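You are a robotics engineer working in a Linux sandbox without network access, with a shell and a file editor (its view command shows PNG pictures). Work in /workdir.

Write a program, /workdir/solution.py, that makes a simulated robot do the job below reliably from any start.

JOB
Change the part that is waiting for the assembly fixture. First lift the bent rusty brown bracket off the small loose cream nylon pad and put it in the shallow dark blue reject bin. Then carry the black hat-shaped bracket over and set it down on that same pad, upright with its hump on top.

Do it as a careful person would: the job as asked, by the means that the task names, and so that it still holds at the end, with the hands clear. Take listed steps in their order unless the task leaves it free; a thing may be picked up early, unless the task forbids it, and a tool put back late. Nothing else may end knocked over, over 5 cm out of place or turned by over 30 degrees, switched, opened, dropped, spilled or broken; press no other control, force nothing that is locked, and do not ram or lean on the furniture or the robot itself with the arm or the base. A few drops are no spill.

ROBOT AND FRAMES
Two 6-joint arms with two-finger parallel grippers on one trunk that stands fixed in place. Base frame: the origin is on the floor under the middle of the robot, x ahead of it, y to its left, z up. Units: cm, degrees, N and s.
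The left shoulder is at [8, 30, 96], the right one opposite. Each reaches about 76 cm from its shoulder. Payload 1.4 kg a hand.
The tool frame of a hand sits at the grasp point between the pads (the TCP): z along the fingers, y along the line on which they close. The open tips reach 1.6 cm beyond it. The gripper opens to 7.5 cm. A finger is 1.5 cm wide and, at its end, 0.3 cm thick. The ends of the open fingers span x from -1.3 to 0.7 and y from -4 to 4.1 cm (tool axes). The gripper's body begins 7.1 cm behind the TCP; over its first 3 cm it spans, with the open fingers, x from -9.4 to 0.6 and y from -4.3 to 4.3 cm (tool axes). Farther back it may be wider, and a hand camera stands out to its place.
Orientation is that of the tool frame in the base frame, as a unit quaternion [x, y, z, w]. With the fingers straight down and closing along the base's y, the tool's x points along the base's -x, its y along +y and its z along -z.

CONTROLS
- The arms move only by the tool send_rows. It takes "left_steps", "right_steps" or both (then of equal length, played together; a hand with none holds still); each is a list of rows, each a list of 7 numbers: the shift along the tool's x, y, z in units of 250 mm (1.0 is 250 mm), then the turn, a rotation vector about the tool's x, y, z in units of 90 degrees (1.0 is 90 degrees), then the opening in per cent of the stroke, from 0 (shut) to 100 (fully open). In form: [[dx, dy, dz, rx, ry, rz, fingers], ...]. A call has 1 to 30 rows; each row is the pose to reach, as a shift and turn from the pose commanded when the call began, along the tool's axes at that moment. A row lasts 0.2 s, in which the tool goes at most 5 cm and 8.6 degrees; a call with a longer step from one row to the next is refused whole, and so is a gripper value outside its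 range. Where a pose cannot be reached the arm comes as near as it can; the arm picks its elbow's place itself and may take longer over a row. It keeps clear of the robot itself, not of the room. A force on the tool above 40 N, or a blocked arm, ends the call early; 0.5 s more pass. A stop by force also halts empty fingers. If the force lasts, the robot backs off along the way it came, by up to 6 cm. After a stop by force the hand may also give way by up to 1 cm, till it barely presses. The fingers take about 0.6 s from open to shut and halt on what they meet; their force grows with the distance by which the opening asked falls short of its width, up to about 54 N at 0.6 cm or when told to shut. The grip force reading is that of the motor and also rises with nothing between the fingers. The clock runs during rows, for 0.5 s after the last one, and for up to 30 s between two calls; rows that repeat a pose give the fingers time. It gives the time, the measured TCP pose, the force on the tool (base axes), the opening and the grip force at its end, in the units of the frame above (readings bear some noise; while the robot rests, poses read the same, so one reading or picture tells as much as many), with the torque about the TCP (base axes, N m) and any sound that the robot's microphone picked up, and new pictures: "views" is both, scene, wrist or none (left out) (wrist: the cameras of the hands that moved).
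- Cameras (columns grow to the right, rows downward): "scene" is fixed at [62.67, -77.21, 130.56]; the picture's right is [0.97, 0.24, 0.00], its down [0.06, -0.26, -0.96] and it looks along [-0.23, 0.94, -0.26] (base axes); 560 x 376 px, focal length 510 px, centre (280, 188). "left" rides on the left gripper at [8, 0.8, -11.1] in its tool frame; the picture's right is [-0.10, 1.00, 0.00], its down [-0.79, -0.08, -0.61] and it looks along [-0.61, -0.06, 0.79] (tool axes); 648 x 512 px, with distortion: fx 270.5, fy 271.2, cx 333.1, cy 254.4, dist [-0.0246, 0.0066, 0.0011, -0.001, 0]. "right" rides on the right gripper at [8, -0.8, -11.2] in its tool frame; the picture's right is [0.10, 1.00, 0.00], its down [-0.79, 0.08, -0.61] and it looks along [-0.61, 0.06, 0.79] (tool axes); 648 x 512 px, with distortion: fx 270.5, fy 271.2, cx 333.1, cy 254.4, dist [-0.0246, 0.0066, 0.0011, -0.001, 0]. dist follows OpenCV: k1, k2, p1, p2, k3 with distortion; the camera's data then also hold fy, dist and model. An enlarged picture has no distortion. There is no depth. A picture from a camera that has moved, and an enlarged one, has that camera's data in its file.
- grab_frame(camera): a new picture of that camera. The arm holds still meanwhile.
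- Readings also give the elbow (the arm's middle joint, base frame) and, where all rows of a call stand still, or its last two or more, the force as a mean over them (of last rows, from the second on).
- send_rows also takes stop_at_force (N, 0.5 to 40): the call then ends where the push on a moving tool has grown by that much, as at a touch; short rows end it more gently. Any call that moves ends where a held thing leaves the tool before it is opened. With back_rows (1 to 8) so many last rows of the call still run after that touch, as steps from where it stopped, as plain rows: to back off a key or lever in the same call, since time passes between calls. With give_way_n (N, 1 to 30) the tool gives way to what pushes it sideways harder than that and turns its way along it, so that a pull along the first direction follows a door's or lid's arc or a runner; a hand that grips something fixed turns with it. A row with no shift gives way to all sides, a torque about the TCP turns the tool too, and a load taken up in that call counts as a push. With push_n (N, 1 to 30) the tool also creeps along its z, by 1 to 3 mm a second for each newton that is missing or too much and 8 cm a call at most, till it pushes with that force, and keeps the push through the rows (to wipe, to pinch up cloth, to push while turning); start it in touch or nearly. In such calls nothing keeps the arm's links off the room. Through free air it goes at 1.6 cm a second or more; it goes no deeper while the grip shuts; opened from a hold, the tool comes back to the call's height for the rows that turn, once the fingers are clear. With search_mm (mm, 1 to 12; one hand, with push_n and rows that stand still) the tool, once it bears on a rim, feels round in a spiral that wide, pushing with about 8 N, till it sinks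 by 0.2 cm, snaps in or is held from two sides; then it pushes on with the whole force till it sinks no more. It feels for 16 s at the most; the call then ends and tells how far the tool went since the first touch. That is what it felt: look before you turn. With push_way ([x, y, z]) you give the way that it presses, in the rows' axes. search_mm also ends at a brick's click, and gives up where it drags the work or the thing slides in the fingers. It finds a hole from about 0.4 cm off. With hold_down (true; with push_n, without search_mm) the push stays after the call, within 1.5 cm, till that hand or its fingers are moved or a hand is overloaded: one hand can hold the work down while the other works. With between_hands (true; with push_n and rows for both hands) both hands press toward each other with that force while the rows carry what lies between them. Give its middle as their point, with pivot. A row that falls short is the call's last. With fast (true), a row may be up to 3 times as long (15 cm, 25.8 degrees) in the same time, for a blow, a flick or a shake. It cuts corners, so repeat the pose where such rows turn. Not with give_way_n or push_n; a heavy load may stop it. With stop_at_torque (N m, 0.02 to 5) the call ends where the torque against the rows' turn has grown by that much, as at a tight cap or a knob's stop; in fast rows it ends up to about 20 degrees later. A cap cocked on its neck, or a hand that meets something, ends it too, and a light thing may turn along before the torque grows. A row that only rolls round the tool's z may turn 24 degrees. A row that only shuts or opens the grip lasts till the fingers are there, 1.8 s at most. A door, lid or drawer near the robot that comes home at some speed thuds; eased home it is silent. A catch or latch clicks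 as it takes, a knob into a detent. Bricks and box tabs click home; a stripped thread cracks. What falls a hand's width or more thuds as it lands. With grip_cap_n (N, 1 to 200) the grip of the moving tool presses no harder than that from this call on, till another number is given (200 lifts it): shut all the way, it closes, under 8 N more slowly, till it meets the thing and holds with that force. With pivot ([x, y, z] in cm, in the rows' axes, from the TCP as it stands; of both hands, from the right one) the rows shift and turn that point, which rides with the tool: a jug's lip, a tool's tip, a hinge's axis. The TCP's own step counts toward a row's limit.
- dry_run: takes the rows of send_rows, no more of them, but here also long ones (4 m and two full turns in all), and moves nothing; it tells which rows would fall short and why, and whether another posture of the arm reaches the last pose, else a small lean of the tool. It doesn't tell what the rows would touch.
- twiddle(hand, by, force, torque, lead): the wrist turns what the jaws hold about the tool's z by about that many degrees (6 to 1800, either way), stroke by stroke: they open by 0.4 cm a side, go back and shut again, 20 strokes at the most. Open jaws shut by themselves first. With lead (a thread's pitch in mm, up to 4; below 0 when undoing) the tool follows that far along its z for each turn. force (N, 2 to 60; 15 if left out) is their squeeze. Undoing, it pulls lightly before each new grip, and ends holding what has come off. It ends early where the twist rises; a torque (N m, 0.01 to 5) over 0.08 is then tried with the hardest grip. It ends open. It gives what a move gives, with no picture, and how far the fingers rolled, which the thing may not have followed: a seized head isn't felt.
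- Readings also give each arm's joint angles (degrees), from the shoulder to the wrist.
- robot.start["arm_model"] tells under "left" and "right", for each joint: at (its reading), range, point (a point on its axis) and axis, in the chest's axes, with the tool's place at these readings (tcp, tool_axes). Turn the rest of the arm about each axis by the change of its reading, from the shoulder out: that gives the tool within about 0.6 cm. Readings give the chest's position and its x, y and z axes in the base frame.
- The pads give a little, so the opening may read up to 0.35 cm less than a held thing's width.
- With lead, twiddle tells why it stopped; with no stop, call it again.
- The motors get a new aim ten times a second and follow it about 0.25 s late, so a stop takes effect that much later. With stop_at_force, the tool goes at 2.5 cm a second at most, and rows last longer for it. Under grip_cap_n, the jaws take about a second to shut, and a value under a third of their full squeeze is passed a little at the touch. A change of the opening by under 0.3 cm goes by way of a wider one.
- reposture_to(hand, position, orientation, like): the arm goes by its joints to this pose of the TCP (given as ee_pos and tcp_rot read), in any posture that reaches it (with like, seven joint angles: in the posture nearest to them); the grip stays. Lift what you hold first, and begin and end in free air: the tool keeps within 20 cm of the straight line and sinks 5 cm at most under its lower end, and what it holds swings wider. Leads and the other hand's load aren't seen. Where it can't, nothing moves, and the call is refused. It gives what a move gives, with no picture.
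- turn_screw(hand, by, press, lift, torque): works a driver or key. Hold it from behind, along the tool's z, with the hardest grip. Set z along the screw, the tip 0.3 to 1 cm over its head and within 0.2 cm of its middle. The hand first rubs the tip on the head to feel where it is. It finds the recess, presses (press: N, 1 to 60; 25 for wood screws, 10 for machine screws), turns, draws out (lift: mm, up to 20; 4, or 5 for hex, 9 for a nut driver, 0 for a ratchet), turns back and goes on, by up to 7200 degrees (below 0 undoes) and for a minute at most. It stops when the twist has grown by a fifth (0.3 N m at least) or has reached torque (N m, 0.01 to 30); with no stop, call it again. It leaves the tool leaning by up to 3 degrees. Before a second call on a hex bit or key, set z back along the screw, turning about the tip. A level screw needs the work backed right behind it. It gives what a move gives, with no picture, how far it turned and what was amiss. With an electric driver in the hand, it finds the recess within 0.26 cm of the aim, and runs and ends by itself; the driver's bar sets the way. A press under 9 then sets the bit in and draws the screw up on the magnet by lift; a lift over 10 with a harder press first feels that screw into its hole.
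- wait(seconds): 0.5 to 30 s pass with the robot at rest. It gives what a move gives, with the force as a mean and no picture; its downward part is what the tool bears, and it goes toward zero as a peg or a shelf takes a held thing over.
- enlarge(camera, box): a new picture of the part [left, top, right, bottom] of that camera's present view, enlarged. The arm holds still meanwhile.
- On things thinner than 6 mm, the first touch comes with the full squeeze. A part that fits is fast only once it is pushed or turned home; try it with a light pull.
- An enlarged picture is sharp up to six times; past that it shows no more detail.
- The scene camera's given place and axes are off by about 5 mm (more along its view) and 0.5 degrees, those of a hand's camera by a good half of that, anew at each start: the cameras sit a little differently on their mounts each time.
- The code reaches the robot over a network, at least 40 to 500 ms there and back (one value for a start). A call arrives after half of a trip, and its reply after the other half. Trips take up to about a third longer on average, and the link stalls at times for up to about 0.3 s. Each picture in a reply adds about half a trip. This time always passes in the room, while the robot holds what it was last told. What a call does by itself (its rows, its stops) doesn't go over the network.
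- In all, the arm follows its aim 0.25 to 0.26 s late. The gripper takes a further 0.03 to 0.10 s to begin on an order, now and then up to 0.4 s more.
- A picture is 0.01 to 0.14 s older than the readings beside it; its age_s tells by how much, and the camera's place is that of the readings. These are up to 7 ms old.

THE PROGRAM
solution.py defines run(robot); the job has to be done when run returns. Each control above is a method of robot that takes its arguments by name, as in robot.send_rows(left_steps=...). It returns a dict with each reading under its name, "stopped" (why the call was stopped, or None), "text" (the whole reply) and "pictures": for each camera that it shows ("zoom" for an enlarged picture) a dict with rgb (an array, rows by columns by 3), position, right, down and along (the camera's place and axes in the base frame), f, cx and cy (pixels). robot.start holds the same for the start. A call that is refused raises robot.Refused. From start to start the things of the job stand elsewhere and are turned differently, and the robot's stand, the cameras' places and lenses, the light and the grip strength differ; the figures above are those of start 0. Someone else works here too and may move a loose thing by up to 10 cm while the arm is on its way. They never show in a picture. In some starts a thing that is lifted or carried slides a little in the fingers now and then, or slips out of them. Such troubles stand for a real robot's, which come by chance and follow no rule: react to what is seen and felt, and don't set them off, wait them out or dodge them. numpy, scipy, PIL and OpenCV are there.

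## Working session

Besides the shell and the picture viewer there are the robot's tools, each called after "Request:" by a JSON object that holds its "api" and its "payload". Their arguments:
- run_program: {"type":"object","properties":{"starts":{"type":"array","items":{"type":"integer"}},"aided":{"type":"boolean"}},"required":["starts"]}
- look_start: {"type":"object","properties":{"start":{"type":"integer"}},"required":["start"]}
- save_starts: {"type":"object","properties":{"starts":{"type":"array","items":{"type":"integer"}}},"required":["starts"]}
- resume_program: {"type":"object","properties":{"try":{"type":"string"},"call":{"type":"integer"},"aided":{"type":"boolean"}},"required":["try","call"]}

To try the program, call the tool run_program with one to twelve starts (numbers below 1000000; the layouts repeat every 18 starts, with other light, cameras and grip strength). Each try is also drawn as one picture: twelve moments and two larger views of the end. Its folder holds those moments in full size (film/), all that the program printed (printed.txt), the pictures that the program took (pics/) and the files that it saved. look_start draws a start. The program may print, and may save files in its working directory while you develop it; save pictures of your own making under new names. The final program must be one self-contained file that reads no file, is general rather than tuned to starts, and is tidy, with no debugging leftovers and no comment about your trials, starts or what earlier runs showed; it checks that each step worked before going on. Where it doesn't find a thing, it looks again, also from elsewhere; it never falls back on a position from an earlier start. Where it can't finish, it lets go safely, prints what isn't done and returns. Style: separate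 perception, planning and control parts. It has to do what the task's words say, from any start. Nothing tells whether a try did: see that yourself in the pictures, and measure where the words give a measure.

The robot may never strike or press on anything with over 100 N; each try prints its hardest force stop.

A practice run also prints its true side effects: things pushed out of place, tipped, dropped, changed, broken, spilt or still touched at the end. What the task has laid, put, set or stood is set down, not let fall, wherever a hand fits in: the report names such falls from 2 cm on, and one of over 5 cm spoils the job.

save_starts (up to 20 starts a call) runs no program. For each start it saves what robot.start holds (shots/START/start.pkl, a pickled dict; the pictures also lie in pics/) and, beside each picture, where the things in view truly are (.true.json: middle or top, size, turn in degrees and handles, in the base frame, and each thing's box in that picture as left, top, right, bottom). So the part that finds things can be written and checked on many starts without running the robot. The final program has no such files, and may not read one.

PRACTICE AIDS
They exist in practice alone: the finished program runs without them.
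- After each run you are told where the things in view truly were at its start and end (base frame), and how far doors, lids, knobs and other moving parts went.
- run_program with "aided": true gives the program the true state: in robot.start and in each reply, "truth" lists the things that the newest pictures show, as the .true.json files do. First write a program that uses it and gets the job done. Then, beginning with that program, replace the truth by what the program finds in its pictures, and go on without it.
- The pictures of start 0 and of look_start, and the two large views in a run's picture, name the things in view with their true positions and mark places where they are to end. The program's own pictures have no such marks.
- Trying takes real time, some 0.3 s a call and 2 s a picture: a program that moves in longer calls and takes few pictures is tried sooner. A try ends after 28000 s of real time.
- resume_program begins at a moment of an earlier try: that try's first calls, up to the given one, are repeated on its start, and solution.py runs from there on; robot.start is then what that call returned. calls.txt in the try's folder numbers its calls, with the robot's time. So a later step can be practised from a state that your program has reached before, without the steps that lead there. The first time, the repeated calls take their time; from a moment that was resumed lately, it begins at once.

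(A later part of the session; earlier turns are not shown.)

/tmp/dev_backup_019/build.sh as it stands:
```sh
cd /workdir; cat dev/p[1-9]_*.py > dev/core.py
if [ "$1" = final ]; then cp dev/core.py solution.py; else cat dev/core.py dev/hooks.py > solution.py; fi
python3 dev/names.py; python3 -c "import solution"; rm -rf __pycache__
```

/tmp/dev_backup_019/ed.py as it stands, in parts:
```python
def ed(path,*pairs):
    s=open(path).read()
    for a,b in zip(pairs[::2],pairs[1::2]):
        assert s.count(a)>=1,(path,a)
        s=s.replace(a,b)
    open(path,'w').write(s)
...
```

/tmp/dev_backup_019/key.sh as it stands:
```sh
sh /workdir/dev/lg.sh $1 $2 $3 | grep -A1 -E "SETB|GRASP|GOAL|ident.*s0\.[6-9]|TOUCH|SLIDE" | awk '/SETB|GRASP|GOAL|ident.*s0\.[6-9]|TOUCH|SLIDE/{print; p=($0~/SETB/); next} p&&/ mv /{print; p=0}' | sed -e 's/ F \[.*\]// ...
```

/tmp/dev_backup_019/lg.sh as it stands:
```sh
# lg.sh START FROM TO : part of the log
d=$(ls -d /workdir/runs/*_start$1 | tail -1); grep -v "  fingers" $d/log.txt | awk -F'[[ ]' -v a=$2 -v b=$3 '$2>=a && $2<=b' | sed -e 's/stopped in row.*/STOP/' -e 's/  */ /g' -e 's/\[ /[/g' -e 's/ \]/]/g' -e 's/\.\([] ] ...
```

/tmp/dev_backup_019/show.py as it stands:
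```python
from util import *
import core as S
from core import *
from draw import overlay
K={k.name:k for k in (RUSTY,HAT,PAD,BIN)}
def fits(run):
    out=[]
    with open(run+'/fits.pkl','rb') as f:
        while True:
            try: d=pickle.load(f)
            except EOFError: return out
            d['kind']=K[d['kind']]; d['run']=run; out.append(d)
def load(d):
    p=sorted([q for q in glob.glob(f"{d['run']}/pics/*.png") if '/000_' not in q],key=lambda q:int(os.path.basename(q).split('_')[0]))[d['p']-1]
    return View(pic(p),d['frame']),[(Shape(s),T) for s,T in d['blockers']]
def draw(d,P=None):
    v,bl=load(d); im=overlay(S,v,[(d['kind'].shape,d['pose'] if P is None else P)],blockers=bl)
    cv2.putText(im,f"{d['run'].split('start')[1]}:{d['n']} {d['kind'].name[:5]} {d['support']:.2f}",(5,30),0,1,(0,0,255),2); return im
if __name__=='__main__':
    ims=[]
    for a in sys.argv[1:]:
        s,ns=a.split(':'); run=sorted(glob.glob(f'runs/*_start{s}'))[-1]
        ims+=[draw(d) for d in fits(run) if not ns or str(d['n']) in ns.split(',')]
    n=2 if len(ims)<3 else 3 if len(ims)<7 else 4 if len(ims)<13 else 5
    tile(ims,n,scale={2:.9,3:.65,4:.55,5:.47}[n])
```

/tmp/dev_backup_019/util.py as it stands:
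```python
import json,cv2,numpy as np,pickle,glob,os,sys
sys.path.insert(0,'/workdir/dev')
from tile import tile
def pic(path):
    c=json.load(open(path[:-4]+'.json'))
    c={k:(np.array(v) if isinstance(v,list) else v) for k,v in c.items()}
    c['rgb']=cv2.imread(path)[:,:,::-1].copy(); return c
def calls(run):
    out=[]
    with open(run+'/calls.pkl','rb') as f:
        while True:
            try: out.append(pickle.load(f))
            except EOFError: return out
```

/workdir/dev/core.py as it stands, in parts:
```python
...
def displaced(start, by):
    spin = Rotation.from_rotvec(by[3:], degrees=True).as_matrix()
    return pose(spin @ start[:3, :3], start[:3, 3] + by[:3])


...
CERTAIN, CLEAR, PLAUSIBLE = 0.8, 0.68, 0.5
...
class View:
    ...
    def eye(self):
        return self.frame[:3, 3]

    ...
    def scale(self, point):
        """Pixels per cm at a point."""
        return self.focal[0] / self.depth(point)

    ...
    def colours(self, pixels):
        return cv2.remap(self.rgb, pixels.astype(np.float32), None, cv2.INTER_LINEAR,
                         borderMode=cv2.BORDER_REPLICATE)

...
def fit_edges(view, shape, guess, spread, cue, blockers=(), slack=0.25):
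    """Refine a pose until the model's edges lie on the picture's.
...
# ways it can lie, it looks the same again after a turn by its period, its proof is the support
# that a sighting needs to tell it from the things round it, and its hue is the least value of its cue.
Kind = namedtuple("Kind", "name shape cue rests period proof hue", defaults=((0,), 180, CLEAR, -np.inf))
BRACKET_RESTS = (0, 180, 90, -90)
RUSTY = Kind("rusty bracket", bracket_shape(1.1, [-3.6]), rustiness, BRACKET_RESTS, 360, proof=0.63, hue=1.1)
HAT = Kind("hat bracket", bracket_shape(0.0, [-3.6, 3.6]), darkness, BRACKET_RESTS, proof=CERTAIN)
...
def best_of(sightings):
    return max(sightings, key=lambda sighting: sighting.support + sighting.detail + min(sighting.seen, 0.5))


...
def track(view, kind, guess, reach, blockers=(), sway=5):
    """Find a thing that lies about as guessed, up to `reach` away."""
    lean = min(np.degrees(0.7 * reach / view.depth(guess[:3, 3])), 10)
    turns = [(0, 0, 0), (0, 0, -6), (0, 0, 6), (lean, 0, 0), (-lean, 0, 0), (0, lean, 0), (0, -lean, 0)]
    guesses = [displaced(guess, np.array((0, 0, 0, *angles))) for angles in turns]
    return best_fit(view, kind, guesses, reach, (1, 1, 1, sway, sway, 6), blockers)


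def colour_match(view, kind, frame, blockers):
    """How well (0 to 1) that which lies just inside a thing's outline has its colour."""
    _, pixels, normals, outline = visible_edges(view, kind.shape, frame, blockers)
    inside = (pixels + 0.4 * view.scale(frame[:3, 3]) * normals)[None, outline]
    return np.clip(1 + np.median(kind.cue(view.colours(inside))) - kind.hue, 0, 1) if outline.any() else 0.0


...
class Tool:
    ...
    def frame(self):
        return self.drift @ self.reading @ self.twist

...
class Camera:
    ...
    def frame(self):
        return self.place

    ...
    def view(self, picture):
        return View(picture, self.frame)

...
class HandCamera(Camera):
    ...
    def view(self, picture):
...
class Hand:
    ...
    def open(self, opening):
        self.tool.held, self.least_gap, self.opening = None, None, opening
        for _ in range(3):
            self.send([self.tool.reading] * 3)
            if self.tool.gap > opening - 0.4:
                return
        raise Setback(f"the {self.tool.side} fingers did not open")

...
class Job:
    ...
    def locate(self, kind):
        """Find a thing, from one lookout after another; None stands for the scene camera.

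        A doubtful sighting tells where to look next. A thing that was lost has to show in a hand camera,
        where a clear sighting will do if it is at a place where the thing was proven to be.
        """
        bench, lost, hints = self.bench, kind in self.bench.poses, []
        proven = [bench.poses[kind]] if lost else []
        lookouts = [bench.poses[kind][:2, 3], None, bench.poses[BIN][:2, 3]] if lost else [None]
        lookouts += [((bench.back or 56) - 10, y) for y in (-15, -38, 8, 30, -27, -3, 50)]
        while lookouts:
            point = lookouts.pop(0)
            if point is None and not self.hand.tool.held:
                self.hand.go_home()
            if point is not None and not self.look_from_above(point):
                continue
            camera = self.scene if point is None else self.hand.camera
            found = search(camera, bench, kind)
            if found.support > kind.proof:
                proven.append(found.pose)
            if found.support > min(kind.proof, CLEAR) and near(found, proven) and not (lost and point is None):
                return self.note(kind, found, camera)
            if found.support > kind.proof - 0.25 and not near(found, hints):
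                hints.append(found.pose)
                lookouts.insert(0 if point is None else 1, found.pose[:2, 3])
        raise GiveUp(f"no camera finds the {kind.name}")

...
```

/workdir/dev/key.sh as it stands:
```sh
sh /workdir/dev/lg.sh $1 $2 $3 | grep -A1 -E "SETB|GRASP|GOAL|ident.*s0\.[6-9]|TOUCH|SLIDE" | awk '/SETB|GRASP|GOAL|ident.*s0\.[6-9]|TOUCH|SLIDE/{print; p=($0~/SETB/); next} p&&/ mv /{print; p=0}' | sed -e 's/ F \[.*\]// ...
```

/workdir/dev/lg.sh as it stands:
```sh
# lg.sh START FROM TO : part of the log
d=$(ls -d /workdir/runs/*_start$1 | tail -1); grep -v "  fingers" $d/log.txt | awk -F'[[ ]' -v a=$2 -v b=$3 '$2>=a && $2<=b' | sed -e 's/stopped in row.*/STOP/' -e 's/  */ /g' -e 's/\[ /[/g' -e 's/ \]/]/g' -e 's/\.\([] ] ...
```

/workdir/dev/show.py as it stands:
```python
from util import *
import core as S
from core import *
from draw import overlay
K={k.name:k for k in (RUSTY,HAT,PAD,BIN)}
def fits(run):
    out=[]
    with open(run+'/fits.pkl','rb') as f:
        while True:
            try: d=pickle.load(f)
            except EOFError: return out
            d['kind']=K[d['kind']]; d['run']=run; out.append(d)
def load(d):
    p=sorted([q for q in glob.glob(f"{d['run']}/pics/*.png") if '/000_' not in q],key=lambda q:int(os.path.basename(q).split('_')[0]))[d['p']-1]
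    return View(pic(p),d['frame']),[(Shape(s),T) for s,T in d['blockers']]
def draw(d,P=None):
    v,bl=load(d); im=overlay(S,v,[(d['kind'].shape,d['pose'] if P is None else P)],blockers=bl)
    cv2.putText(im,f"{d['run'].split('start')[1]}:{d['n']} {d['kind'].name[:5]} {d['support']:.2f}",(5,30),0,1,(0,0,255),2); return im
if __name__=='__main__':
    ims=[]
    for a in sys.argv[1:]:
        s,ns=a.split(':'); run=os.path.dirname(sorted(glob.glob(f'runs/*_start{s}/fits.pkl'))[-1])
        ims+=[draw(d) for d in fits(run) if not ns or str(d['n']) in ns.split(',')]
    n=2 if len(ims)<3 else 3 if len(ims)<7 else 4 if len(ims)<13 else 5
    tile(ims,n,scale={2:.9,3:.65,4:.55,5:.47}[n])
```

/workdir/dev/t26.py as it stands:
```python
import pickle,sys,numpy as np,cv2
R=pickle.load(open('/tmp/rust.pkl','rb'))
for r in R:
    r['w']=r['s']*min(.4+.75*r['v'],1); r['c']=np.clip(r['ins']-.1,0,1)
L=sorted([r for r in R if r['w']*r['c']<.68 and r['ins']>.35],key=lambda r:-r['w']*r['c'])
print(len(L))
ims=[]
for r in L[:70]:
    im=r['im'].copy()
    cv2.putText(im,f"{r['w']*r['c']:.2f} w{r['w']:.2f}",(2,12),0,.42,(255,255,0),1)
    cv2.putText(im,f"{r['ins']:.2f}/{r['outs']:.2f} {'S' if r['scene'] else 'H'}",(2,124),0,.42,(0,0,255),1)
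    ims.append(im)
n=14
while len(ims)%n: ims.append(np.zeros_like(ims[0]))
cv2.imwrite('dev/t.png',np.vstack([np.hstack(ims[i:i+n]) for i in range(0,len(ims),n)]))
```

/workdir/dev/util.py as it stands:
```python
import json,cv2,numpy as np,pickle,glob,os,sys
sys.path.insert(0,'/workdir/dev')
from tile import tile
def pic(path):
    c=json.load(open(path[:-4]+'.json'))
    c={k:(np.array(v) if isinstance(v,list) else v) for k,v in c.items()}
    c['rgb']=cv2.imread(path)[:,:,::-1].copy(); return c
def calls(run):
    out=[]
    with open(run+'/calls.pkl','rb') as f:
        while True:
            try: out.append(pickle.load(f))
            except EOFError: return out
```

View /workdir/dev/t.png

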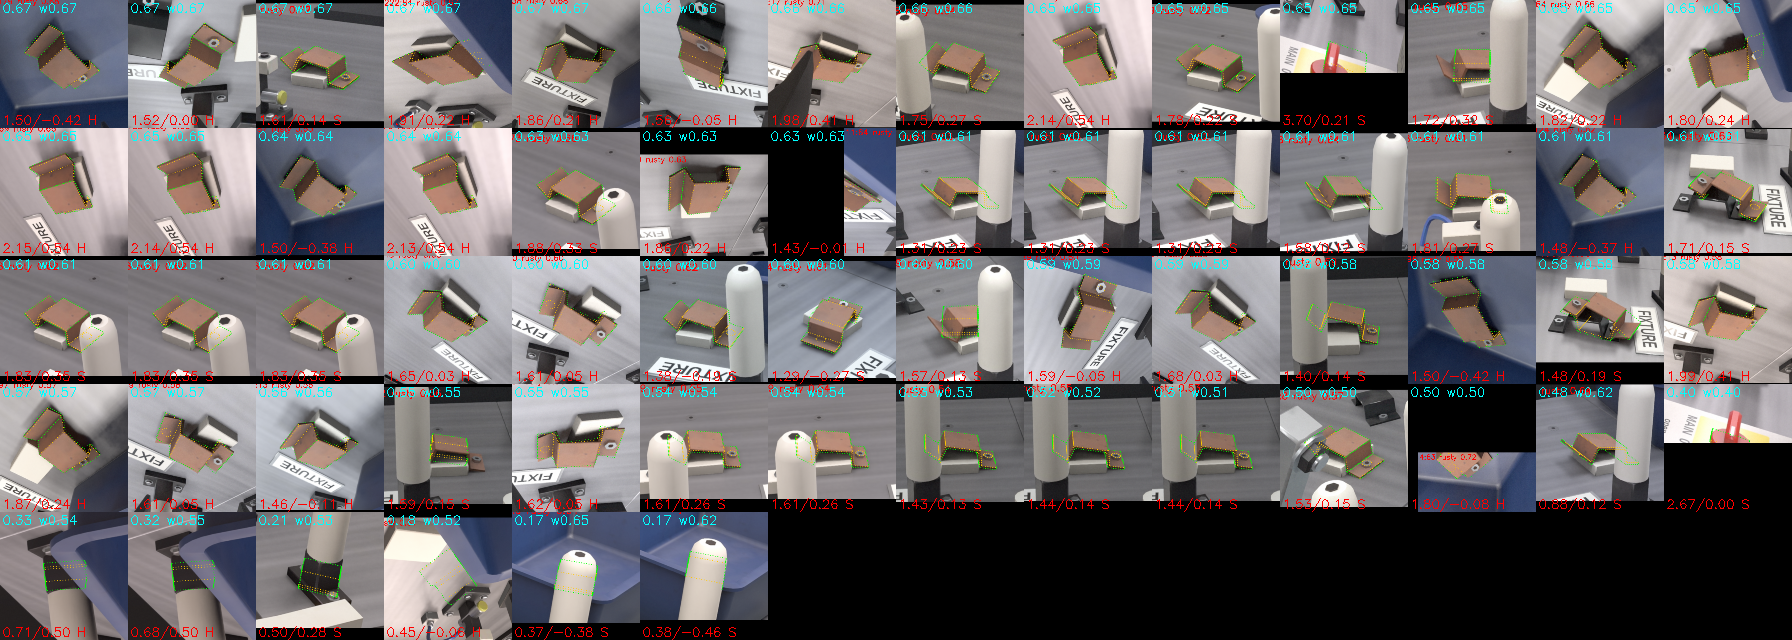

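```bash
cd /workdir && cat > dev/t27.py <<'E'
from show import *
from multiprocessing import Pool
import time
R=pickle.load(open('/tmp/rust.pkl','rb'))
print('ins of good', np.percentile([r['ins'] for r in R if r['s']>.7 and r['v']>.8 and r['ins']>1],[0,1,50,99,100]).round(2))
L=[r for r in R if not r['scene'] and r['s']<.72 and r['ins']>1.2 and r['v']>.6]
def one(r):
    d=[d for d in fits(r['run']) if d['n']==r['n'] and d['name']=='identify' and d['kind'] is RUSTY][0]
    v,bl=load(d); P=d['pose']; out=[]
    t=time.time(); a=track(v,RUSTY,P,4,bl,10); t1=time.time()-t
    b=track(v,RUSTY,a.pose,4,bl,10)
    t=time.time()
    c=best_of(fit_edges(v,RUSTY.shape,displaced(P,np.array((0,0,0,*e))),(1,1,1,10,10,10),RUSTY.cue,bl,.5) for e in [(0,0,0)]); 
    c2=best_of(fit_edges(v,RUSTY.shape,displaced(P,np.array((0,0,0,*e))),(1,1,1,10,10,10),RUSTY.cue,bl,.4) for e in 10*np.vstack([np.eye(3)[:2],-np.eye(3)[:2]])); t2=time.time()-t
    return r['run'][5:],r['n'],[round(x,2) for x in (r['s'],a.support,b.support,c.support,c2.support,t1,t2)]
if __name__=='__main__':
    with Pool(2) as p:
        O=p.map(one,L)
    for o in O: print(o[0],o[1],*o[2])
    print(np.mean([o[2] for o in O],0).round(2))
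E
python3 dev/t27.py
```

```text
ins of good [1.25 1.33 1.76 2.23 2.33]
015_start11 50 0.6 0.6 0.58 0.6 0.54 0.26 0.28
015_start11 59 0.57 0.57 0.57 0.57 0.58 0.26 0.27
015_start11 70 0.55 0.56 0.56 0.55 0.56 0.26 0.26
015_start4 101 0.72 0.79 0.79 0.79 0.79 0.23 0.25
016_start199 30 0.66 0.65 0.66 0.62 0.65 0.25 0.26
016_start199 49 0.67 0.67 0.67 0.67 0.67 0.27 0.29
016_start206 87 0.64 0.63 0.63 0.61 0.61 0.28 0.3
016_start206 96 0.58 0.58 0.58 0.59 0.58 0.28 0.3
016_start206 124 0.61 0.62 0.62 0.61 0.61 0.24 0.24
016_start206 179 0.67 0.69 0.68 0.67 0.67 0.24 0.28
017_start4 40 0.63 0.63 0.63 0.63 0.63 0.2 0.28
019_start227 29 0.59 0.6 0.6 0.6 0.6 0.25 0.27
019_start227 122 0.69 0.67 0.67 0.68 0.69 0.27 0.3
022_start222 69 0.65 0.66 0.66 0.64 0.66 0.29 0.28
022_start222 79 0.64 0.64 0.64 0.64 0.64 0.27 0.29
022_start222 84 0.67 0.67 0.67 0.67 0.67 0.25 0.26
022_start222 133 0.65 0.66 0.66 0.65 0.66 0.25 0.26
022_start222 142 0.65 0.66 0.66 0.73 0.73 0.25 0.26
022_start253 34 0.65 0.63 0.64 0.62 0.64 0.25 0.28
030_start242 64 0.65 0.66 0.66 0.66 0.66 0.25 0.26
030_start242 97 0.57 0.57 0.57 0.57 0.57 0.27 0.29
032_start217 13 0.71 0.72 0.72 0.72 0.72 0.27 0.28
032_start242 38 0.67 0.68 0.68 0.67 0.67 0.27 0.29
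032_start260 13 0.56 0.56 0.56 0.56 0.56 0.25 0.27
032_start263 23 0.72 0.72 0.72 0.73 0.73 0.25 0.27
037_start323 34 0.59 0.59 0.59 0.58 0.59 0.26 0.27
037_start323 43 0.6 0.6 0.6 0.59 0.6 0.25 0.28
037_start326 13 0.58 0.58 0.58 0.58 0.58 0.24 0.25
037_start326 17 0.71 0.72 0.72 0.71 0.72 0.24 0.24
[0.64 0.64 0.64 0.64 0.64 0.26 0.27]
```

```bash
cd /workdir && python3 dev/show.py 323:34 326:13
```

```text
(no output)
```

View /workdir/dev/t.png

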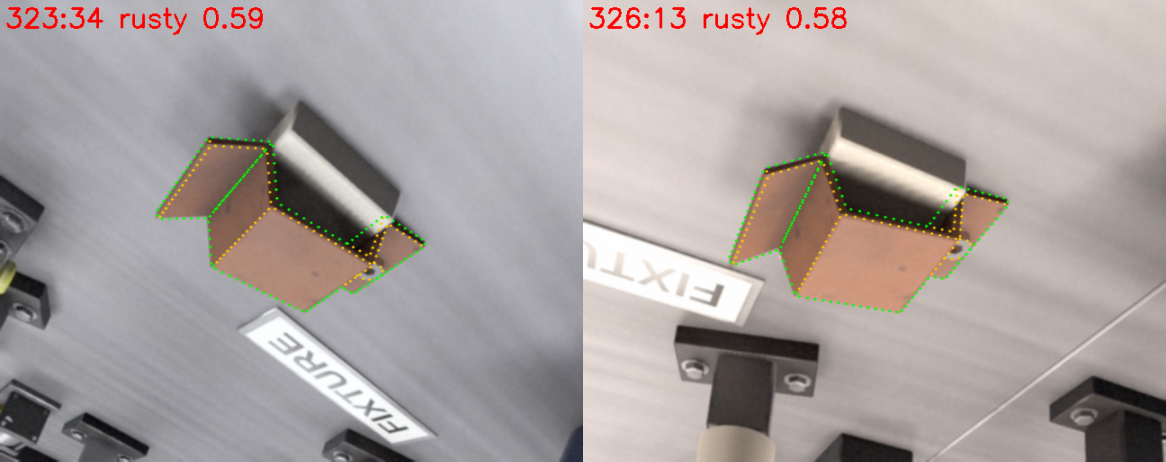

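```bash
cd /workdir && sed -e "s/r\['w'\]=r\['s'\]\*/r['w']=max(r['s'],r['d'])*/; s/r\['c'\]=np.clip(r\['ins'\]-.1,0,1)/r['c']=np.clip(min(r['ins']-.1,3.6-r['ins']),0,1)/; s/w{r\['w'\]:.2f}/s{r['s']:.2f}/; s/if r\['w'\]\*r\['c'\]<.68/if r['s']<.68/" dev/t26.py > dev/t28.py && python3 dev/t28.py
```

```text
57
```

View /workdir/dev/t.png

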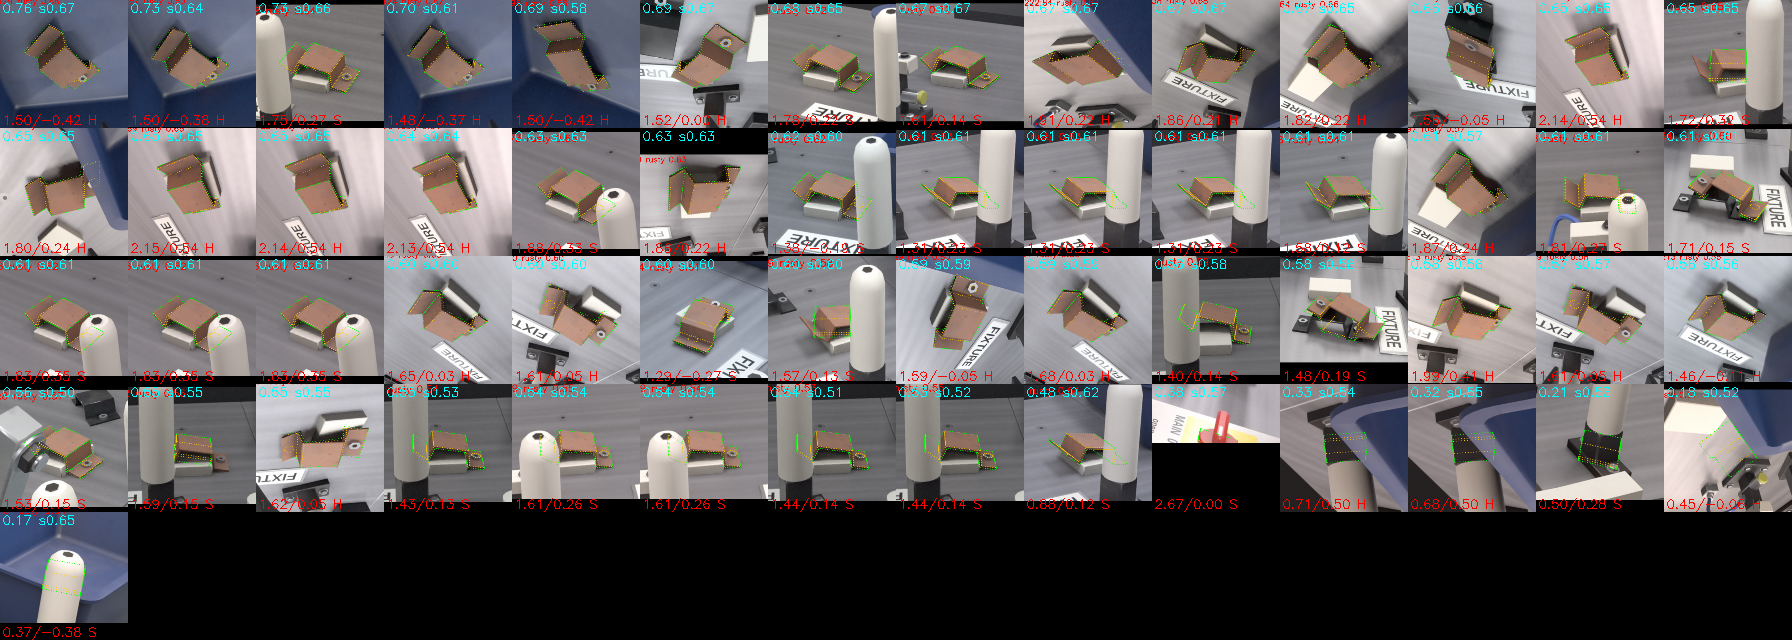

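```bash
cd /workdir && python3 - <<'E'
import sys; sys.path.insert(0,'dev')
from ed import *
ed('dev/p3_search.py',
'''# that a sighting needs to tell it from the things round it, and its hue is the least value of its cue.
Kind = namedtuple("Kind", "name shape cue rests period proof hue", defaults=((0,), 180, CLEAR, -np.inf))''',
'''# that a sighting needs to tell it from the things round it, and its hues are the range of its cue.
Kind = namedtuple("Kind", "name shape cue rests period proof hues", defaults=((0,), 180, CLEAR, (-np.inf, np.inf)))''',
'hue=1.1)','hues=(1.1, 2.5))',
'''    inside = (pixels + 0.4 * view.scale(frame[:3, 3]) * normals)[None, outline]
    return np.clip(1 + np.median(kind.cue(view.colours(inside))) - kind.hue, 0, 1) if outline.any() else 0.0
''','''    if not outline.any():
        return 0.0
    inside = (pixels + 0.4 * view.scale(frame[:3, 3]) * normals)[None, outline]
    hue = np.median(kind.cue(view.colours(inside)))
    return max(1 - abs(hue - np.clip(hue, *kind.hues)), 0.0)
''')
ed('dev/p7_job.py',
'where a clear sighting will do if it is at a place','where a weaker sighting will do if it is at a place',
'found.support > min(kind.proof, CLEAR) and near','found.support > kind.proof - 0.1 and near')
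E
sh dev/build.sh; awk 'length>120' dev/core.py
```

```text
(no output)
```

Request:
{"api": "run_program", "payload": {"starts": [332,333,334,335,336,337,338,339,340,341,342,343]}}

```text
start 332: the program ran to its end; ended at 282 s after 165 calls; force stops 0; side effects: none; picture: runs/038_start332/film.png
truly, at the start (base frame, cm): bent rusty bracket middle [58.0, -0.3, 91.9], turned -90.0 degrees; blue reject bin middle [49.6, 22.6, 95.0], turned -1.0 degrees; black hat bracket middle [50.5, -17.8, 91.1], turned 125.0 degrees; spare nylon rest pad middle [58.0, -0.5, 90.7], turned -90.0 degrees
truly, at the end (base frame, cm): bent rusty bracket middle [51.0, 18.3, 91.5], turned -72.0 degrees; blue reject bin middle [49.6, 22.6, 95.0], turned -1.0 degrees; black hat bracket middle [58.3, -0.4, 92.5], turned -143.0 degrees; spare nylon rest pad middle [58.0, -0.6, 90.7], turned -90.0 degrees
truly, parts that move: fixture clamp switch turns from 0 (shut) to 90 (open) degrees: 0 at the start, 0 to 0 on the way, 0 at the end; main switch turns from 0 (shut) to 90 (open) degrees: 90 at the start, 90 to 90 on the way, 90 at the end; gun test button slides from 0 (shut) to 4 (open) mm: -0 at the start, -0 to -0 on the way, -0 at the end
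Looking again: the hat bracket has slipped.
Looking again: the hat bracket has slipped.
Done: the rusty bracket is in the reject bin and the hat bracket stands on the pad.

start 333: the program ran to its end; ended at 223 s after 119 calls; force stops 0; side effects: none; picture: runs/038_start333/film.png
truly, at the start (base frame, cm): bent rusty bracket middle [63.0, -4.4, 91.9], turned -90.0 degrees; blue reject bin middle [50.3, 35.3, 95.0], turned -179.0 degrees; black hat bracket middle [64.7, -27.5, 91.1], turned 0.0 degrees; spare nylon rest pad middle [63.0, -4.6, 90.7], turned -90.0 degrees; fixture clamp switch middle [73.3, -39.0, 98.8], turned to 0.0 degrees (shut 0.0, open 90.0)
truly, at the end (base frame, cm): bent rusty bracket middle [50.3, 40.0, 91.5], turned 74.0 degrees; blue reject bin middle [50.3, 35.3, 95.0], turned -179.0 degrees; black hat bracket middle [63.0, -4.4, 92.5], turned 33.0 degrees; spare nylon rest pad middle [62.9, -4.5, 90.7], turned -88.0 degrees
truly, parts that move: fixture clamp switch turns from 0 (shut) to 90 (open) degrees: 0 at the start, 0 to 0 on the way, 0 at the end; front right clamp arm turns from 0 (shut) to 115 (open) degrees: 115 at the start, 115 to 115 on the way, 115 at the end; main switch turns from 0 (shut) to 90 (open) degrees: 90 at the start, 90 to 90 on the way, 90 at the end; far clamp switch turns from 0 (shut) to 90 (open) degrees: 90 at the start, 90 to 90 on the way, 90 at the end
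Done: the rusty bracket is in the reject bin and the hat bracket stands on the pad.

start 334: the program ran to its end; ended at 193 s after 113 calls; force stops 0; side effects: none; picture: runs/038_start334/film.png
truly, at the start (base frame, cm): bent rusty bracket middle [53.0, 9.4, 91.9], turned -90.0 degrees; blue reject bin middle [45.8, 34.4, 95.0], turned -7.0 degrees; black hat bracket middle [41.1, -3.8, 91.1], turned -79.0 degrees; spare nylon rest pad middle [53.0, 9.2, 90.7], turned -90.0 degrees
truly, at the end (base frame, cm): bent rusty bracket middle [46.3, 33.1, 91.5], turned -97.0 degrees; blue reject bin middle [45.8, 34.4, 95.0], turned -7.0 degrees; black hat bracket middle [53.2, 9.2, 92.5], turned 41.0 degrees; spare nylon rest pad middle [53.0, 9.0, 90.7], turned -90.0 degrees; fixture clamp switch middle [63.3, -49.0, 98.8], turned to 0.0 degrees (shut 0.0, open 90.0)
truly, parts that move: front left clamp arm turns from 0 (shut) to 115 (open) degrees: 115 at the start, 115 to 115 on the way, 115 at the end; fixture clamp switch turns from 0 (shut) to 90 (open) degrees: 0 at the start, 0 to 0 on the way, 0 at the end
Done: the rusty bracket is in the reject bin and the hat bracket stands on the pad.

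start 335: the program ran to its end; ended at 417 s after 237 calls; force stops 0; side effects: none; picture: runs/038_start335/film.png
truly, at the start (base frame, cm): bent rusty bracket middle [58.0, 0.3, 91.9], turned -90.0 degrees; blue reject bin middle [46.7, 33.6, 95.0], turned 3.0 degrees; black hat bracket middle [48.3, -14.0, 91.1], turned -62.0 degrees; spare nylon rest pad middle [58.0, 0.1, 90.7], turned -90.0 degrees
truly, at the end (base frame, cm): bent rusty bracket middle [49.9, 24.2, 91.5], turned 110.0 degrees; blue reject bin middle [49.2, 28.5, 95.0], turned 3.0 degrees; black hat bracket middle [58.2, 0.4, 92.5], turned -143.0 degrees; spare nylon rest pad middle [57.9, 0.2, 90.7], turned -90.0 degrees
truly, parts that move: fixture clamp switch turns from 0 (shut) to 90 (open) degrees: 0 at the start, 0 to 0 on the way, 0 at the end
Looking again: the rusty bracket has slipped.
Looking again: the hat bracket has slipped.
Looking again: the hat bracket has slipped.
Done: the rusty bracket is in the reject bin and the hat bracket stands on the pad.

start 336: the program ran to its end; ended at 197 s after 122 calls; force stops 0; side effects: none; picture: runs/038_start336/film.png
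truly, at the start (base frame, cm): bent rusty bracket middle [53.0, -21.1, 91.9], turned -90.0 degrees; blue reject bin middle [46.7, 8.5, 95.0], turned 8.0 degrees; black hat bracket middle [42.3, -43.7, 91.1], turned -27.0 degrees; spare nylon rest pad middle [53.0, -21.3, 90.7], turned -90.0 degrees; fixture clamp switch middle [63.3, -49.0, 98.8], turned to 0.0 degrees (shut 0.0, open 90.0)
truly, at the end (base frame, cm): bent rusty bracket middle [47.7, 13.3, 91.5], turned 81.0 degrees; blue reject bin middle [46.7, 8.5, 95.0], turned 8.0 degrees; black hat bracket middle [53.3, -21.1, 92.5], turned -21.0 degrees; spare nylon rest pad middle [53.0, -21.3, 90.7], turned -90.0 degrees; fixture clamp switch middle [63.3, -49.0, 98.8], turned to 0.0 degrees (shut 0.0, open 90.0)
truly, parts that move: fixture clamp switch turns from 0 (shut) to 90 (open) degrees: 0 at the start, 0 to 0 on the way, 0 at the end; main switch turns from 0 (shut) to 90 (open) degrees: 90 at the start, 90 to 90 on the way, 90 at the end; front right clamp arm turns from 0 (shut) to 115 (open) degrees: 115 at the start, 115 to 115 on the way, 115 at the end; reset button slides from 0 (shut) to 4 (open) mm: -0 at the start, -0 to -0 on the way, -0 at the end; emergency stop button slides from 0 (shut) to 8 (open) mm: 0 at the start, 0 to 0 on the way, 0 at the end; gun test button slides from 0 (shut) to 4 (open) mm: -0 at the start, -0 to -0 on the way, -0 at the end; far clamp switch turns from 0 (shut) to 90 (open) degrees: 90 at the start, 90 to 90 on the way, 90 at the end; gauge needle turns from -135 (shut) to 135 (open) degrees: 27.1 at the start, 27.1 to 27.1 on the way, 27.1 at the end
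Done: the rusty bracket is in the reject bin and the hat bracket stands on the pad.

start 337: the program ran to its end; ended at 331 s after 172 calls; force stops 0; side effects: none; picture: runs/038_start337/film.png
truly, at the start (base frame, cm): bent rusty bracket middle [63.0, -7.7, 91.9], turned -90.0 degrees; blue reject bin middle [52.9, 30.2, 95.0], turned 16.0 degrees; black hat bracket middle [52.2, -9.5, 91.1], turned -53.0 degrees; spare nylon rest pad middle [63.0, -7.9, 90.7], turned -90.0 degrees
truly, at the end (base frame, cm): bent rusty bracket middle [53.3, 25.8, 91.5], turned -74.0 degrees; blue reject bin middle [52.9, 30.2, 95.0], turned 16.0 degrees; black hat bracket middle [63.3, -8.0, 92.5], turned 32.0 degrees; spare nylon rest pad middle [62.9, -8.0, 90.7], turned -90.0 degrees
truly, parts that move: front left clamp arm turns from 0 (shut) to 115 (open) degrees: 115 at the start, 115 to 115 on the way, 115 at the end
Looking again: the rusty bracket is not where it was.
Done: the rusty bracket is in the reject bin and the hat bracket stands on the pad.

start 338: the program ran to its end; ended at 175 s after 119 calls; force stops 0; side effects: none; picture: runs/038_start338/film.png
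truly, at the start (base frame, cm): bent rusty bracket middle [53.0, 5.0, 91.9], turned -90.0 degrees; blue reject bin middle [46.8, 42.8, 95.0], turned -169.0 degrees; black hat bracket middle [42.7, -10.8, 91.1], turned 177.0 degrees; spare nylon rest pad middle [53.0, 4.8, 90.7], turned -90.0 degrees; gun test button middle [63.3, -59.0, 98.3], slid to -0.0 (shut 0.0, open 0.4)
truly, at the end (base frame, cm): bent rusty bracket middle [44.2, 46.8, 91.5], turned -80.0 degrees; blue reject bin middle [46.8, 42.8, 95.0], turned -169.0 degrees; black hat bracket middle [53.0, 5.5, 92.5], turned -150.0 degrees; spare nylon rest pad middle [53.0, 5.1, 90.7], turned -90.0 degrees
truly, parts that move: gun test button slides from 0 (shut) to 4 (open) mm: -0 at the start, -0 to -0 on the way, -0 at the end; front left clamp arm turns from 0 (shut) to 115 (open) degrees: 115 at the start, 115 to 115 on the way, 115 at the end
Done: the rusty bracket is in the reject bin and the hat bracket stands on the pad.

start 339: the program ran to its end; ended at 409 s after 215 calls; force stops 0; side effects: none; picture: runs/038_start339/film.png
truly, at the start (base frame, cm): bent rusty bracket middle [58.0, 1.6, 91.9], turned -90.0 degrees; blue reject bin middle [46.9, 26.8, 95.0], turned -171.0 degrees; black hat bracket middle [53.2, -24.9, 91.1], turned 83.0 degrees; spare nylon rest pad middle [58.0, 1.4, 90.7], turned -90.0 degrees
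truly, at the end (base frame, cm): bent rusty bracket middle [48.7, 22.6, 91.5], turned -81.0 degrees; blue reject bin middle [46.9, 26.8, 95.0], turned -171.0 degrees; black hat bracket middle [58.5, 1.3, 92.5], turned 27.0 degrees; spare nylon rest pad middle [57.9, 1.4, 90.7], turned -95.0 degrees
truly, parts that move: front left clamp arm turns from 0 (shut) to 115 (open) degrees: 115 at the start, 115 to 115 on the way, 115 at the end; fixture clamp switch turns from 0 (shut) to 90 (open) degrees: 0 at the start, 0 to 0 on the way, 0 at the end; front right clamp arm turns from 0 (shut) to 115 (open) degrees: 115 at the start, 115 to 115 on the way, 115 at the end
Looking again: the rusty bracket has slipped.
Looking again: the rusty bracket has slipped.
Looking again: the rusty bracket has slipped.
Looking again: the rusty bracket has slipped.
Looking again: the rusty bracket is not where it was.
Done: the rusty bracket is in the reject bin and the hat bracket stands on the pad.

start 340: the program ran to its end; ended at 275 s after 162 calls; force stops 0; side effects: none; picture: runs/038_start340/film.png
truly, at the start (base frame, cm): bent rusty bracket middle [53.0, -7.2, 91.9], turned -90.0 degrees; blue reject bin middle [43.4, 24.4, 95.0], turned 8.0 degrees; black hat bracket middle [36.3, -19.8, 91.1], turned -14.0 degrees; spare nylon rest pad middle [53.0, -7.4, 90.7], turned -90.0 degrees; fixture clamp switch middle [63.3, -49.0, 98.8], turned to 0.0 degrees (shut 0.0, open 90.0); gun test button middle [63.3, -59.0, 98.3], slid to -0.0 (shut 0.0, open 0.4)
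truly, at the end (base frame, cm): bent rusty bracket middle [43.2, 19.8, 91.5], turned -83.0 degrees; blue reject bin middle [43.4, 24.4, 95.0], turned 8.0 degrees; black hat bracket middle [52.9, -7.4, 92.5], turned -25.0 degrees; spare nylon rest pad middle [52.9, -7.5, 90.7], turned -90.0 degrees; fixture clamp switch middle [63.3, -49.0, 98.8], turned to 0.0 degrees (shut 0.0, open 90.0)
truly, parts that move: fixture clamp switch turns from 0 (shut) to 90 (open) degrees: 0 at the start, 0 to 0 on the way, 0 at the end; gun test button slides from 0 (shut) to 4 (open) mm: -0 at the start, -0 to -0 on the way, -0 at the end
Looking again: the rusty bracket has slipped.
Looking again: the rusty bracket has slipped.
Done: the rusty bracket is in the reject bin and the hat bracket stands on the pad.

start 341: the program ran to its end; ended at 244 s after 146 calls; force stops 0; side effects: none; picture: runs/038_start341/film.png
truly, at the start (base frame, cm): bent rusty bracket middle [68.0, -16.6, 91.9], turned -90.0 degrees; blue reject bin middle [57.8, 16.2, 95.0], turned 178.0 degrees; black hat bracket middle [59.8, -30.9, 91.1], turned 113.0 degrees; spare nylon rest pad middle [68.0, -16.8, 90.7], turned -90.0 degrees
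truly, at the end (base frame, cm): bent rusty bracket middle [58.8, 11.9, 91.5], turned -74.0 degrees; blue reject bin middle [57.8, 16.2, 95.0], turned 178.0 degrees; black hat bracket middle [67.7, -17.0, 92.5], turned -154.0 degrees; spare nylon rest pad middle [67.9, -17.0, 90.7], turned -87.0 degrees
truly, parts that move: fixture clamp switch turns from 0 (shut) to 90 (open) degrees: 0 at the start, 0 to 0 on the way, 0 at the end; gun test button slides from 0 (shut) to 4 (open) mm: -0 at the start, -0 to -0 on the way, -0 at the end; far clamp switch turns from 0 (shut) to 90 (open) degrees: 90 at the start, 90 to 90 on the way, 90 at the end; front right clamp arm turns from 0 (shut) to 115 (open) degrees: 115 at the start, 115 to 115 on the way, 115 at the end
Looking again: the rusty bracket has slipped.
Done: the rusty bracket is in the reject bin and the hat bracket stands on the pad.

start 342: the program ran to its end; ended at 239 s after 120 calls; force stops 0; side effects: none; picture: runs/038_start342/film.png
truly, at the start (base frame, cm): bent rusty bracket middle [58.0, 14.8, 91.9], turned -90.0 degrees; blue reject bin middle [48.7, 49.7, 95.0], turned -25.0 degrees; black hat bracket middle [54.2, -9.8, 91.1], turned 64.0 degrees; spare nylon rest pad middle [58.0, 14.6, 90.7], turned -90.0 degrees
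truly, at the end (base frame, cm): bent rusty bracket middle [49.3, 54.2, 91.5], turned 84.0 degrees; blue reject bin middle [48.7, 49.7, 95.0], turned -25.0 degrees; black hat bracket middle [58.3, 14.3, 92.5], turned 47.0 degrees; spare nylon rest pad middle [58.0, 14.4, 90.7], turned -90.0 degrees
truly, parts that move: front left clamp arm turns from 0 (shut) to 115 (open) degrees: 115 at the start, 115 to 115 on the way, 115 at the end; fixture clamp switch turns from 0 (shut) to 90 (open) degrees: 0 at the start, 0 to 0 on the way, 0 at the end
Done: the rusty bracket is in the reject bin and the hat bracket stands on the pad.

start 343: the program ran to its end; ended at 312 s after 181 calls; force stops 0; side effects: none; picture: runs/038_start343/film.png
truly, at the start (base frame, cm): bent rusty bracket middle [58.0, 13.1, 91.9], turned -90.0 degrees; blue reject bin middle [48.9, 42.3, 95.0], turned -18.0 degrees; black hat bracket middle [58.1, 2.2, 91.1], turned -10.0 degrees; spare nylon rest pad middle [58.0, 12.9, 90.7], turned -90.0 degrees; fixture clamp switch middle [68.3, -44.0, 98.8], turned to 0.0 degrees (shut 0.0, open 90.0)
truly, at the end (base frame, cm): bent rusty bracket middle [49.4, 46.8, 91.5], turned 73.0 degrees; blue reject bin middle [48.9, 42.3, 95.0], turned -18.0 degrees; black hat bracket middle [58.3, 13.1, 92.5], turned -28.0 degrees; spare nylon rest pad middle [58.0, 13.1, 90.7], turned -90.0 degrees
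truly, parts that move: fixture clamp switch turns from 0 (shut) to 90 (open) degrees: 0 at the start, 0 to 0 on the way, 0 at the end; front left clamp arm turns from 0 (shut) to 115 (open) degrees: 115 at the start, 115 to 115 on the way, 115 at the end
Looking again: the rusty bracket has slipped.
Looking again: the rusty bracket has slipped.
Looking again: the rusty bracket has slipped.
Done: the rusty bracket is in the reject bin and the hat bracket stands on the pad.
```

```bash
cd /workdir && sh dev/key.sh 339 0 400 | grep -v "GOAL" | head -60; echo; sh dev/key.sh 343 0 400 | grep -v GOAL | head -40
```

```text
[6 9s] identify reject bin [47.5 26.4 95.1] y10 t0 s0.76 v0.81 
[9 9s] identify rusty [58.9 1.4 91.7] y-90 t11 s0.80 v1.00 
[12 9s] identify hat [29.1 -54.6 89.9] y58 t5 s0.72 v1.00 
[13 9s] identify hat [58.7 11.4 86.3] y49 t11 s0.80 v0.59 
[15 9s] identify hat [62.5 9.4 94.2] y50 t14 s0.68 v1.00 
[18 24s] identify hat [53.9 0.6 89.1] y24 t18 s0.83 v0.31 
[19 24s] identify hat [62.4 17.3 93.6] y43 t5 s0.87 v0.17 
[24 32s] identify hat [51.7 -25.5 89.8] y81 t3 s0.79 v0.95 
[25 32s] GRASP rusty right [58.2 0.4 92.6] h0 r8 l44 op7.5 c1.6 sp3.3 rm3.1
[29 48s] GRASP rusty right [58.2 0.4 92.6] h0 r8 l44 op7.5 c1.6 sp2.8 rm3.1
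[40 67s] SETBACK the rusty has slipped
[40 67s] mv r 7 [58.4 0.2 96.1] h1 r8 l43 err [-0.1 0.1 0.2] 0 gap 4.69 STOP
[49 84s] identify rusty [58.1 1.6 92] y-90 t11 s0.82 v1.00 
[50 84s] GRASP rusty right [57.4 0.6 92.7] h0 r8 l39 op7.5 c1.6 sp2.6 rm3.5
[54 104s] GRASP rusty right [57.4 0.6 92.7] h0 r8 l43 op7.5 c1.6 sp3.0 rm3.4
[67 127s] SETBACK the rusty has slipped
[67 127s] mv r 17 [52.4 -6 96.3] h58 r8 l31 err [0.2 0.5 0.8] 2 gap 4.76 STOP
[75 141s] identify rusty [51.8 -3.1 91.4] y-35 t2 s0.86 v1.00 
[76 141s] GRASP rusty right [51.5 -3.5 92.6] h55 r0 l28 op6.2 c0.0 sp3.3 rm5.4
[80 161s] GRASP rusty right [51.5 -3.5 92.6] h55 r0 l28 op6.2 c0.0 sp2.3 rm5.4
[87 176s] SETBACK the rusty has slipped
[87 176s] mv r 7 [51.6 -3.4 96.1] h55 r-0 l30 err [-0.1 -0.1 0.4] 1 gap 3.13 STOP
[96 192s] identify rusty [51.9 -2.5 91.1] y-30 t1 s0.86 v1.01 
[98 208s] GRASP rusty left [51.3 -2.2 92] h-30 r0 l36 op6.4 c0.0 sp4.9 rm1.3
[102 216s] GRASP rusty left [51.3 -2.2 92] h-30 r0 l36 op6.4 c0.0 sp4.4 rm1.3
[113 234s] SETBACK the rusty has slipped
[113 234s] mv l 7 [51.1 -1.9 104.6] h-30 r-1 l42 err [0 -0.2 -1.8] 2 gap 0.0 STOP
[121 245s] identify rusty [53.4 -2.3 91.3] y168 t1 s0.81 v1.12 
[122 245s] GRASP rusty left [52.8 -2.2 92] h-12 r0 l36 op6.4 c0.0 sp2.5 rm4.2
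[126 256s] SETBACK the rusty is not where it was
[127 260s] mv l 11 [53.1 -2.2 104] h-12 r-3 l45 err [-0 -0.1 -1.7] 2 gap 6.44 
[133 266s] identify rusty [53.2 15.4 91.6] y-170 t14 s0.77 v0.55 
[134 266s] identify rusty [52 -2.1 91.2] y-12 t1 s0.66 v1.00 
[135 266s] GRASP rusty left [51.5 -2 92] h-12 r0 l32 op6.4 c0.0 sp2.4 rm4.2
[139 281s] GRASP rusty left [51.4 -1.9 92] h-12 r0 l36 op6.4 c0.0 sp3.5 rm4.2
[157 308s] SLIDE [0.39 -0 0.46] [0 -2 -1] s0.98 gap 4.3 tip [-0.06 0 -0.01]
[167 326s] TOUCH True above -0.12 leeway 2.5 load [49.3 22 91.3] y-81 t1
[173 340s] GRASP hat right [51.5 -26.2 91.9] h81 r0 l44 op6.4 c0.0 sp3.4 rm2.6
[178 350s] GRASP hat right [51.5 -26.2 91.9] h81 r0 l44 op6.4 c0.0 sp1.1 rm2.6
[210 395s] TOUCH True above 0.09 leeway 0.9 load [59.4 1.3 92.6] y33 t0

[6 9s] identify reject bin [47.9 42 94.8] y162 t1 s0.89 v1.00 
[8 9s] identify rusty [57.8 12.2 91.9] y-89 t11 s0.81 v1.00 
[10 9s] identify hat [62.9 -42.7 91.4] y13 t17 s0.76 v0.08 
[11 9s] identify hat [57.7 1.5 90.9] y-10 t0 s0.76 v1.00 
[12 9s] GRASP rusty left [57.3 12.5 93.3] h1 r-11 l28 op6.2 c0.0 sp3.6 rm3.4
[16 30s] GRASP rusty left [57.3 12.5 93.3] h1 r-11 l28 op6.2 c0.0 sp3.5 rm3.4
[30 51s] SETBACK the rusty has slipped
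[30 51s] mv l 9 [46.5 6 97.5] h-0 r1 l29 err [4.3 2.5 -0.4] 4 gap 3.36 STOP
[38 64s] identify rusty [53.3 9.1 91] y-69 t1 s0.87 v1.00 
[39 64s] GRASP rusty left [52.9 9 92.6] h21 r0 l24 op6.2 c0.0 sp2.4 rm1.1
[43 81s] GRASP rusty left [52.9 9 92.6] h21 r0 l24 op6.2 c0.0 sp2.5 rm1.1
[65 110s] TOUCH True above -0.01 leeway 2.5 load [46.7 5.9 91.2] y-75 t1
[69 114s] GRASP rusty left [46.8 6.3 92.1] h-75 r-0 l20 op6.4 c0.0 sp3.5 rm3.2
[72 124s] GRASP rusty left [46.8 6.3 92.1] h-75 r-0 l20 op6.4 c0.0 sp4.8 rm3.2
[80 140s] SETBACK the rusty has slipped
[80 140s] mv l 7 [46.9 6.4 95.4] h-75 r0 l18 err [-0.1 -0 0.1] 1 gap 0.0 STOP
[89 154s] identify rusty [48.1 6.2 91.2] y-78 t0 s0.90 v1.00 
[90 154s] GRASP rusty left [48 6.6 92.1] h-78 r0 l24 op6.4 c0.0 sp4.8 rm2.4
[104 181s] SLIDE [1.33 -0.09 2.58] [1 -11 1] s0.93 gap 4.42 tip [0.19 0.07 2]
[106 183s] SETBACK the rusty has slipped
[106 183s] mv l 9 [47.9 6.7 108.7] h-78 r11 l33 err [0.2 -0 -12.3] 13 gap 0.0 STOP
[115 197s] identify rusty [48.2 6.1 91.2] y-73 t0 s0.99 v1.00 
[116 197s] GRASP rusty left [48 6.6 92.1] h-73 r-0 l28 op6.4 c0.0 sp6.2 rm2.5
[120 208s] GRASP rusty left [48 6.6 92.1] h-73 r-0 l28 op6.4 c0.0 sp6.4 rm2.5
[135 236s] SLIDE [0.26 -0 0.42] [1 -3 0] s0.99 gap 4.35 tip [-0.2 -0.02 -0.29]
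[141 247s] SLIDE [0.22 -0.02 0.44] [1 1 0] s0.85 gap 4.32 tip [-0.19 0 0.2]
[146 254s] TOUCH True above -0.12 leeway 2.5 load [48.4 46.5 91.3] y72 t2
[150 260s] GRASP hat left [57 1.6 91.9] h-10 r0 l40 op6.4 c0.0 sp2.7 rm3.7
[154 270s] GRASP hat left [57 1.6 91.9] h-10 r0 l40 op6.4 c0.0 sp3.3 rm3.7
[176 299s] TOUCH True above -0.06 leeway 0.9 load [58.2 12 92.4] y-27 t1
```

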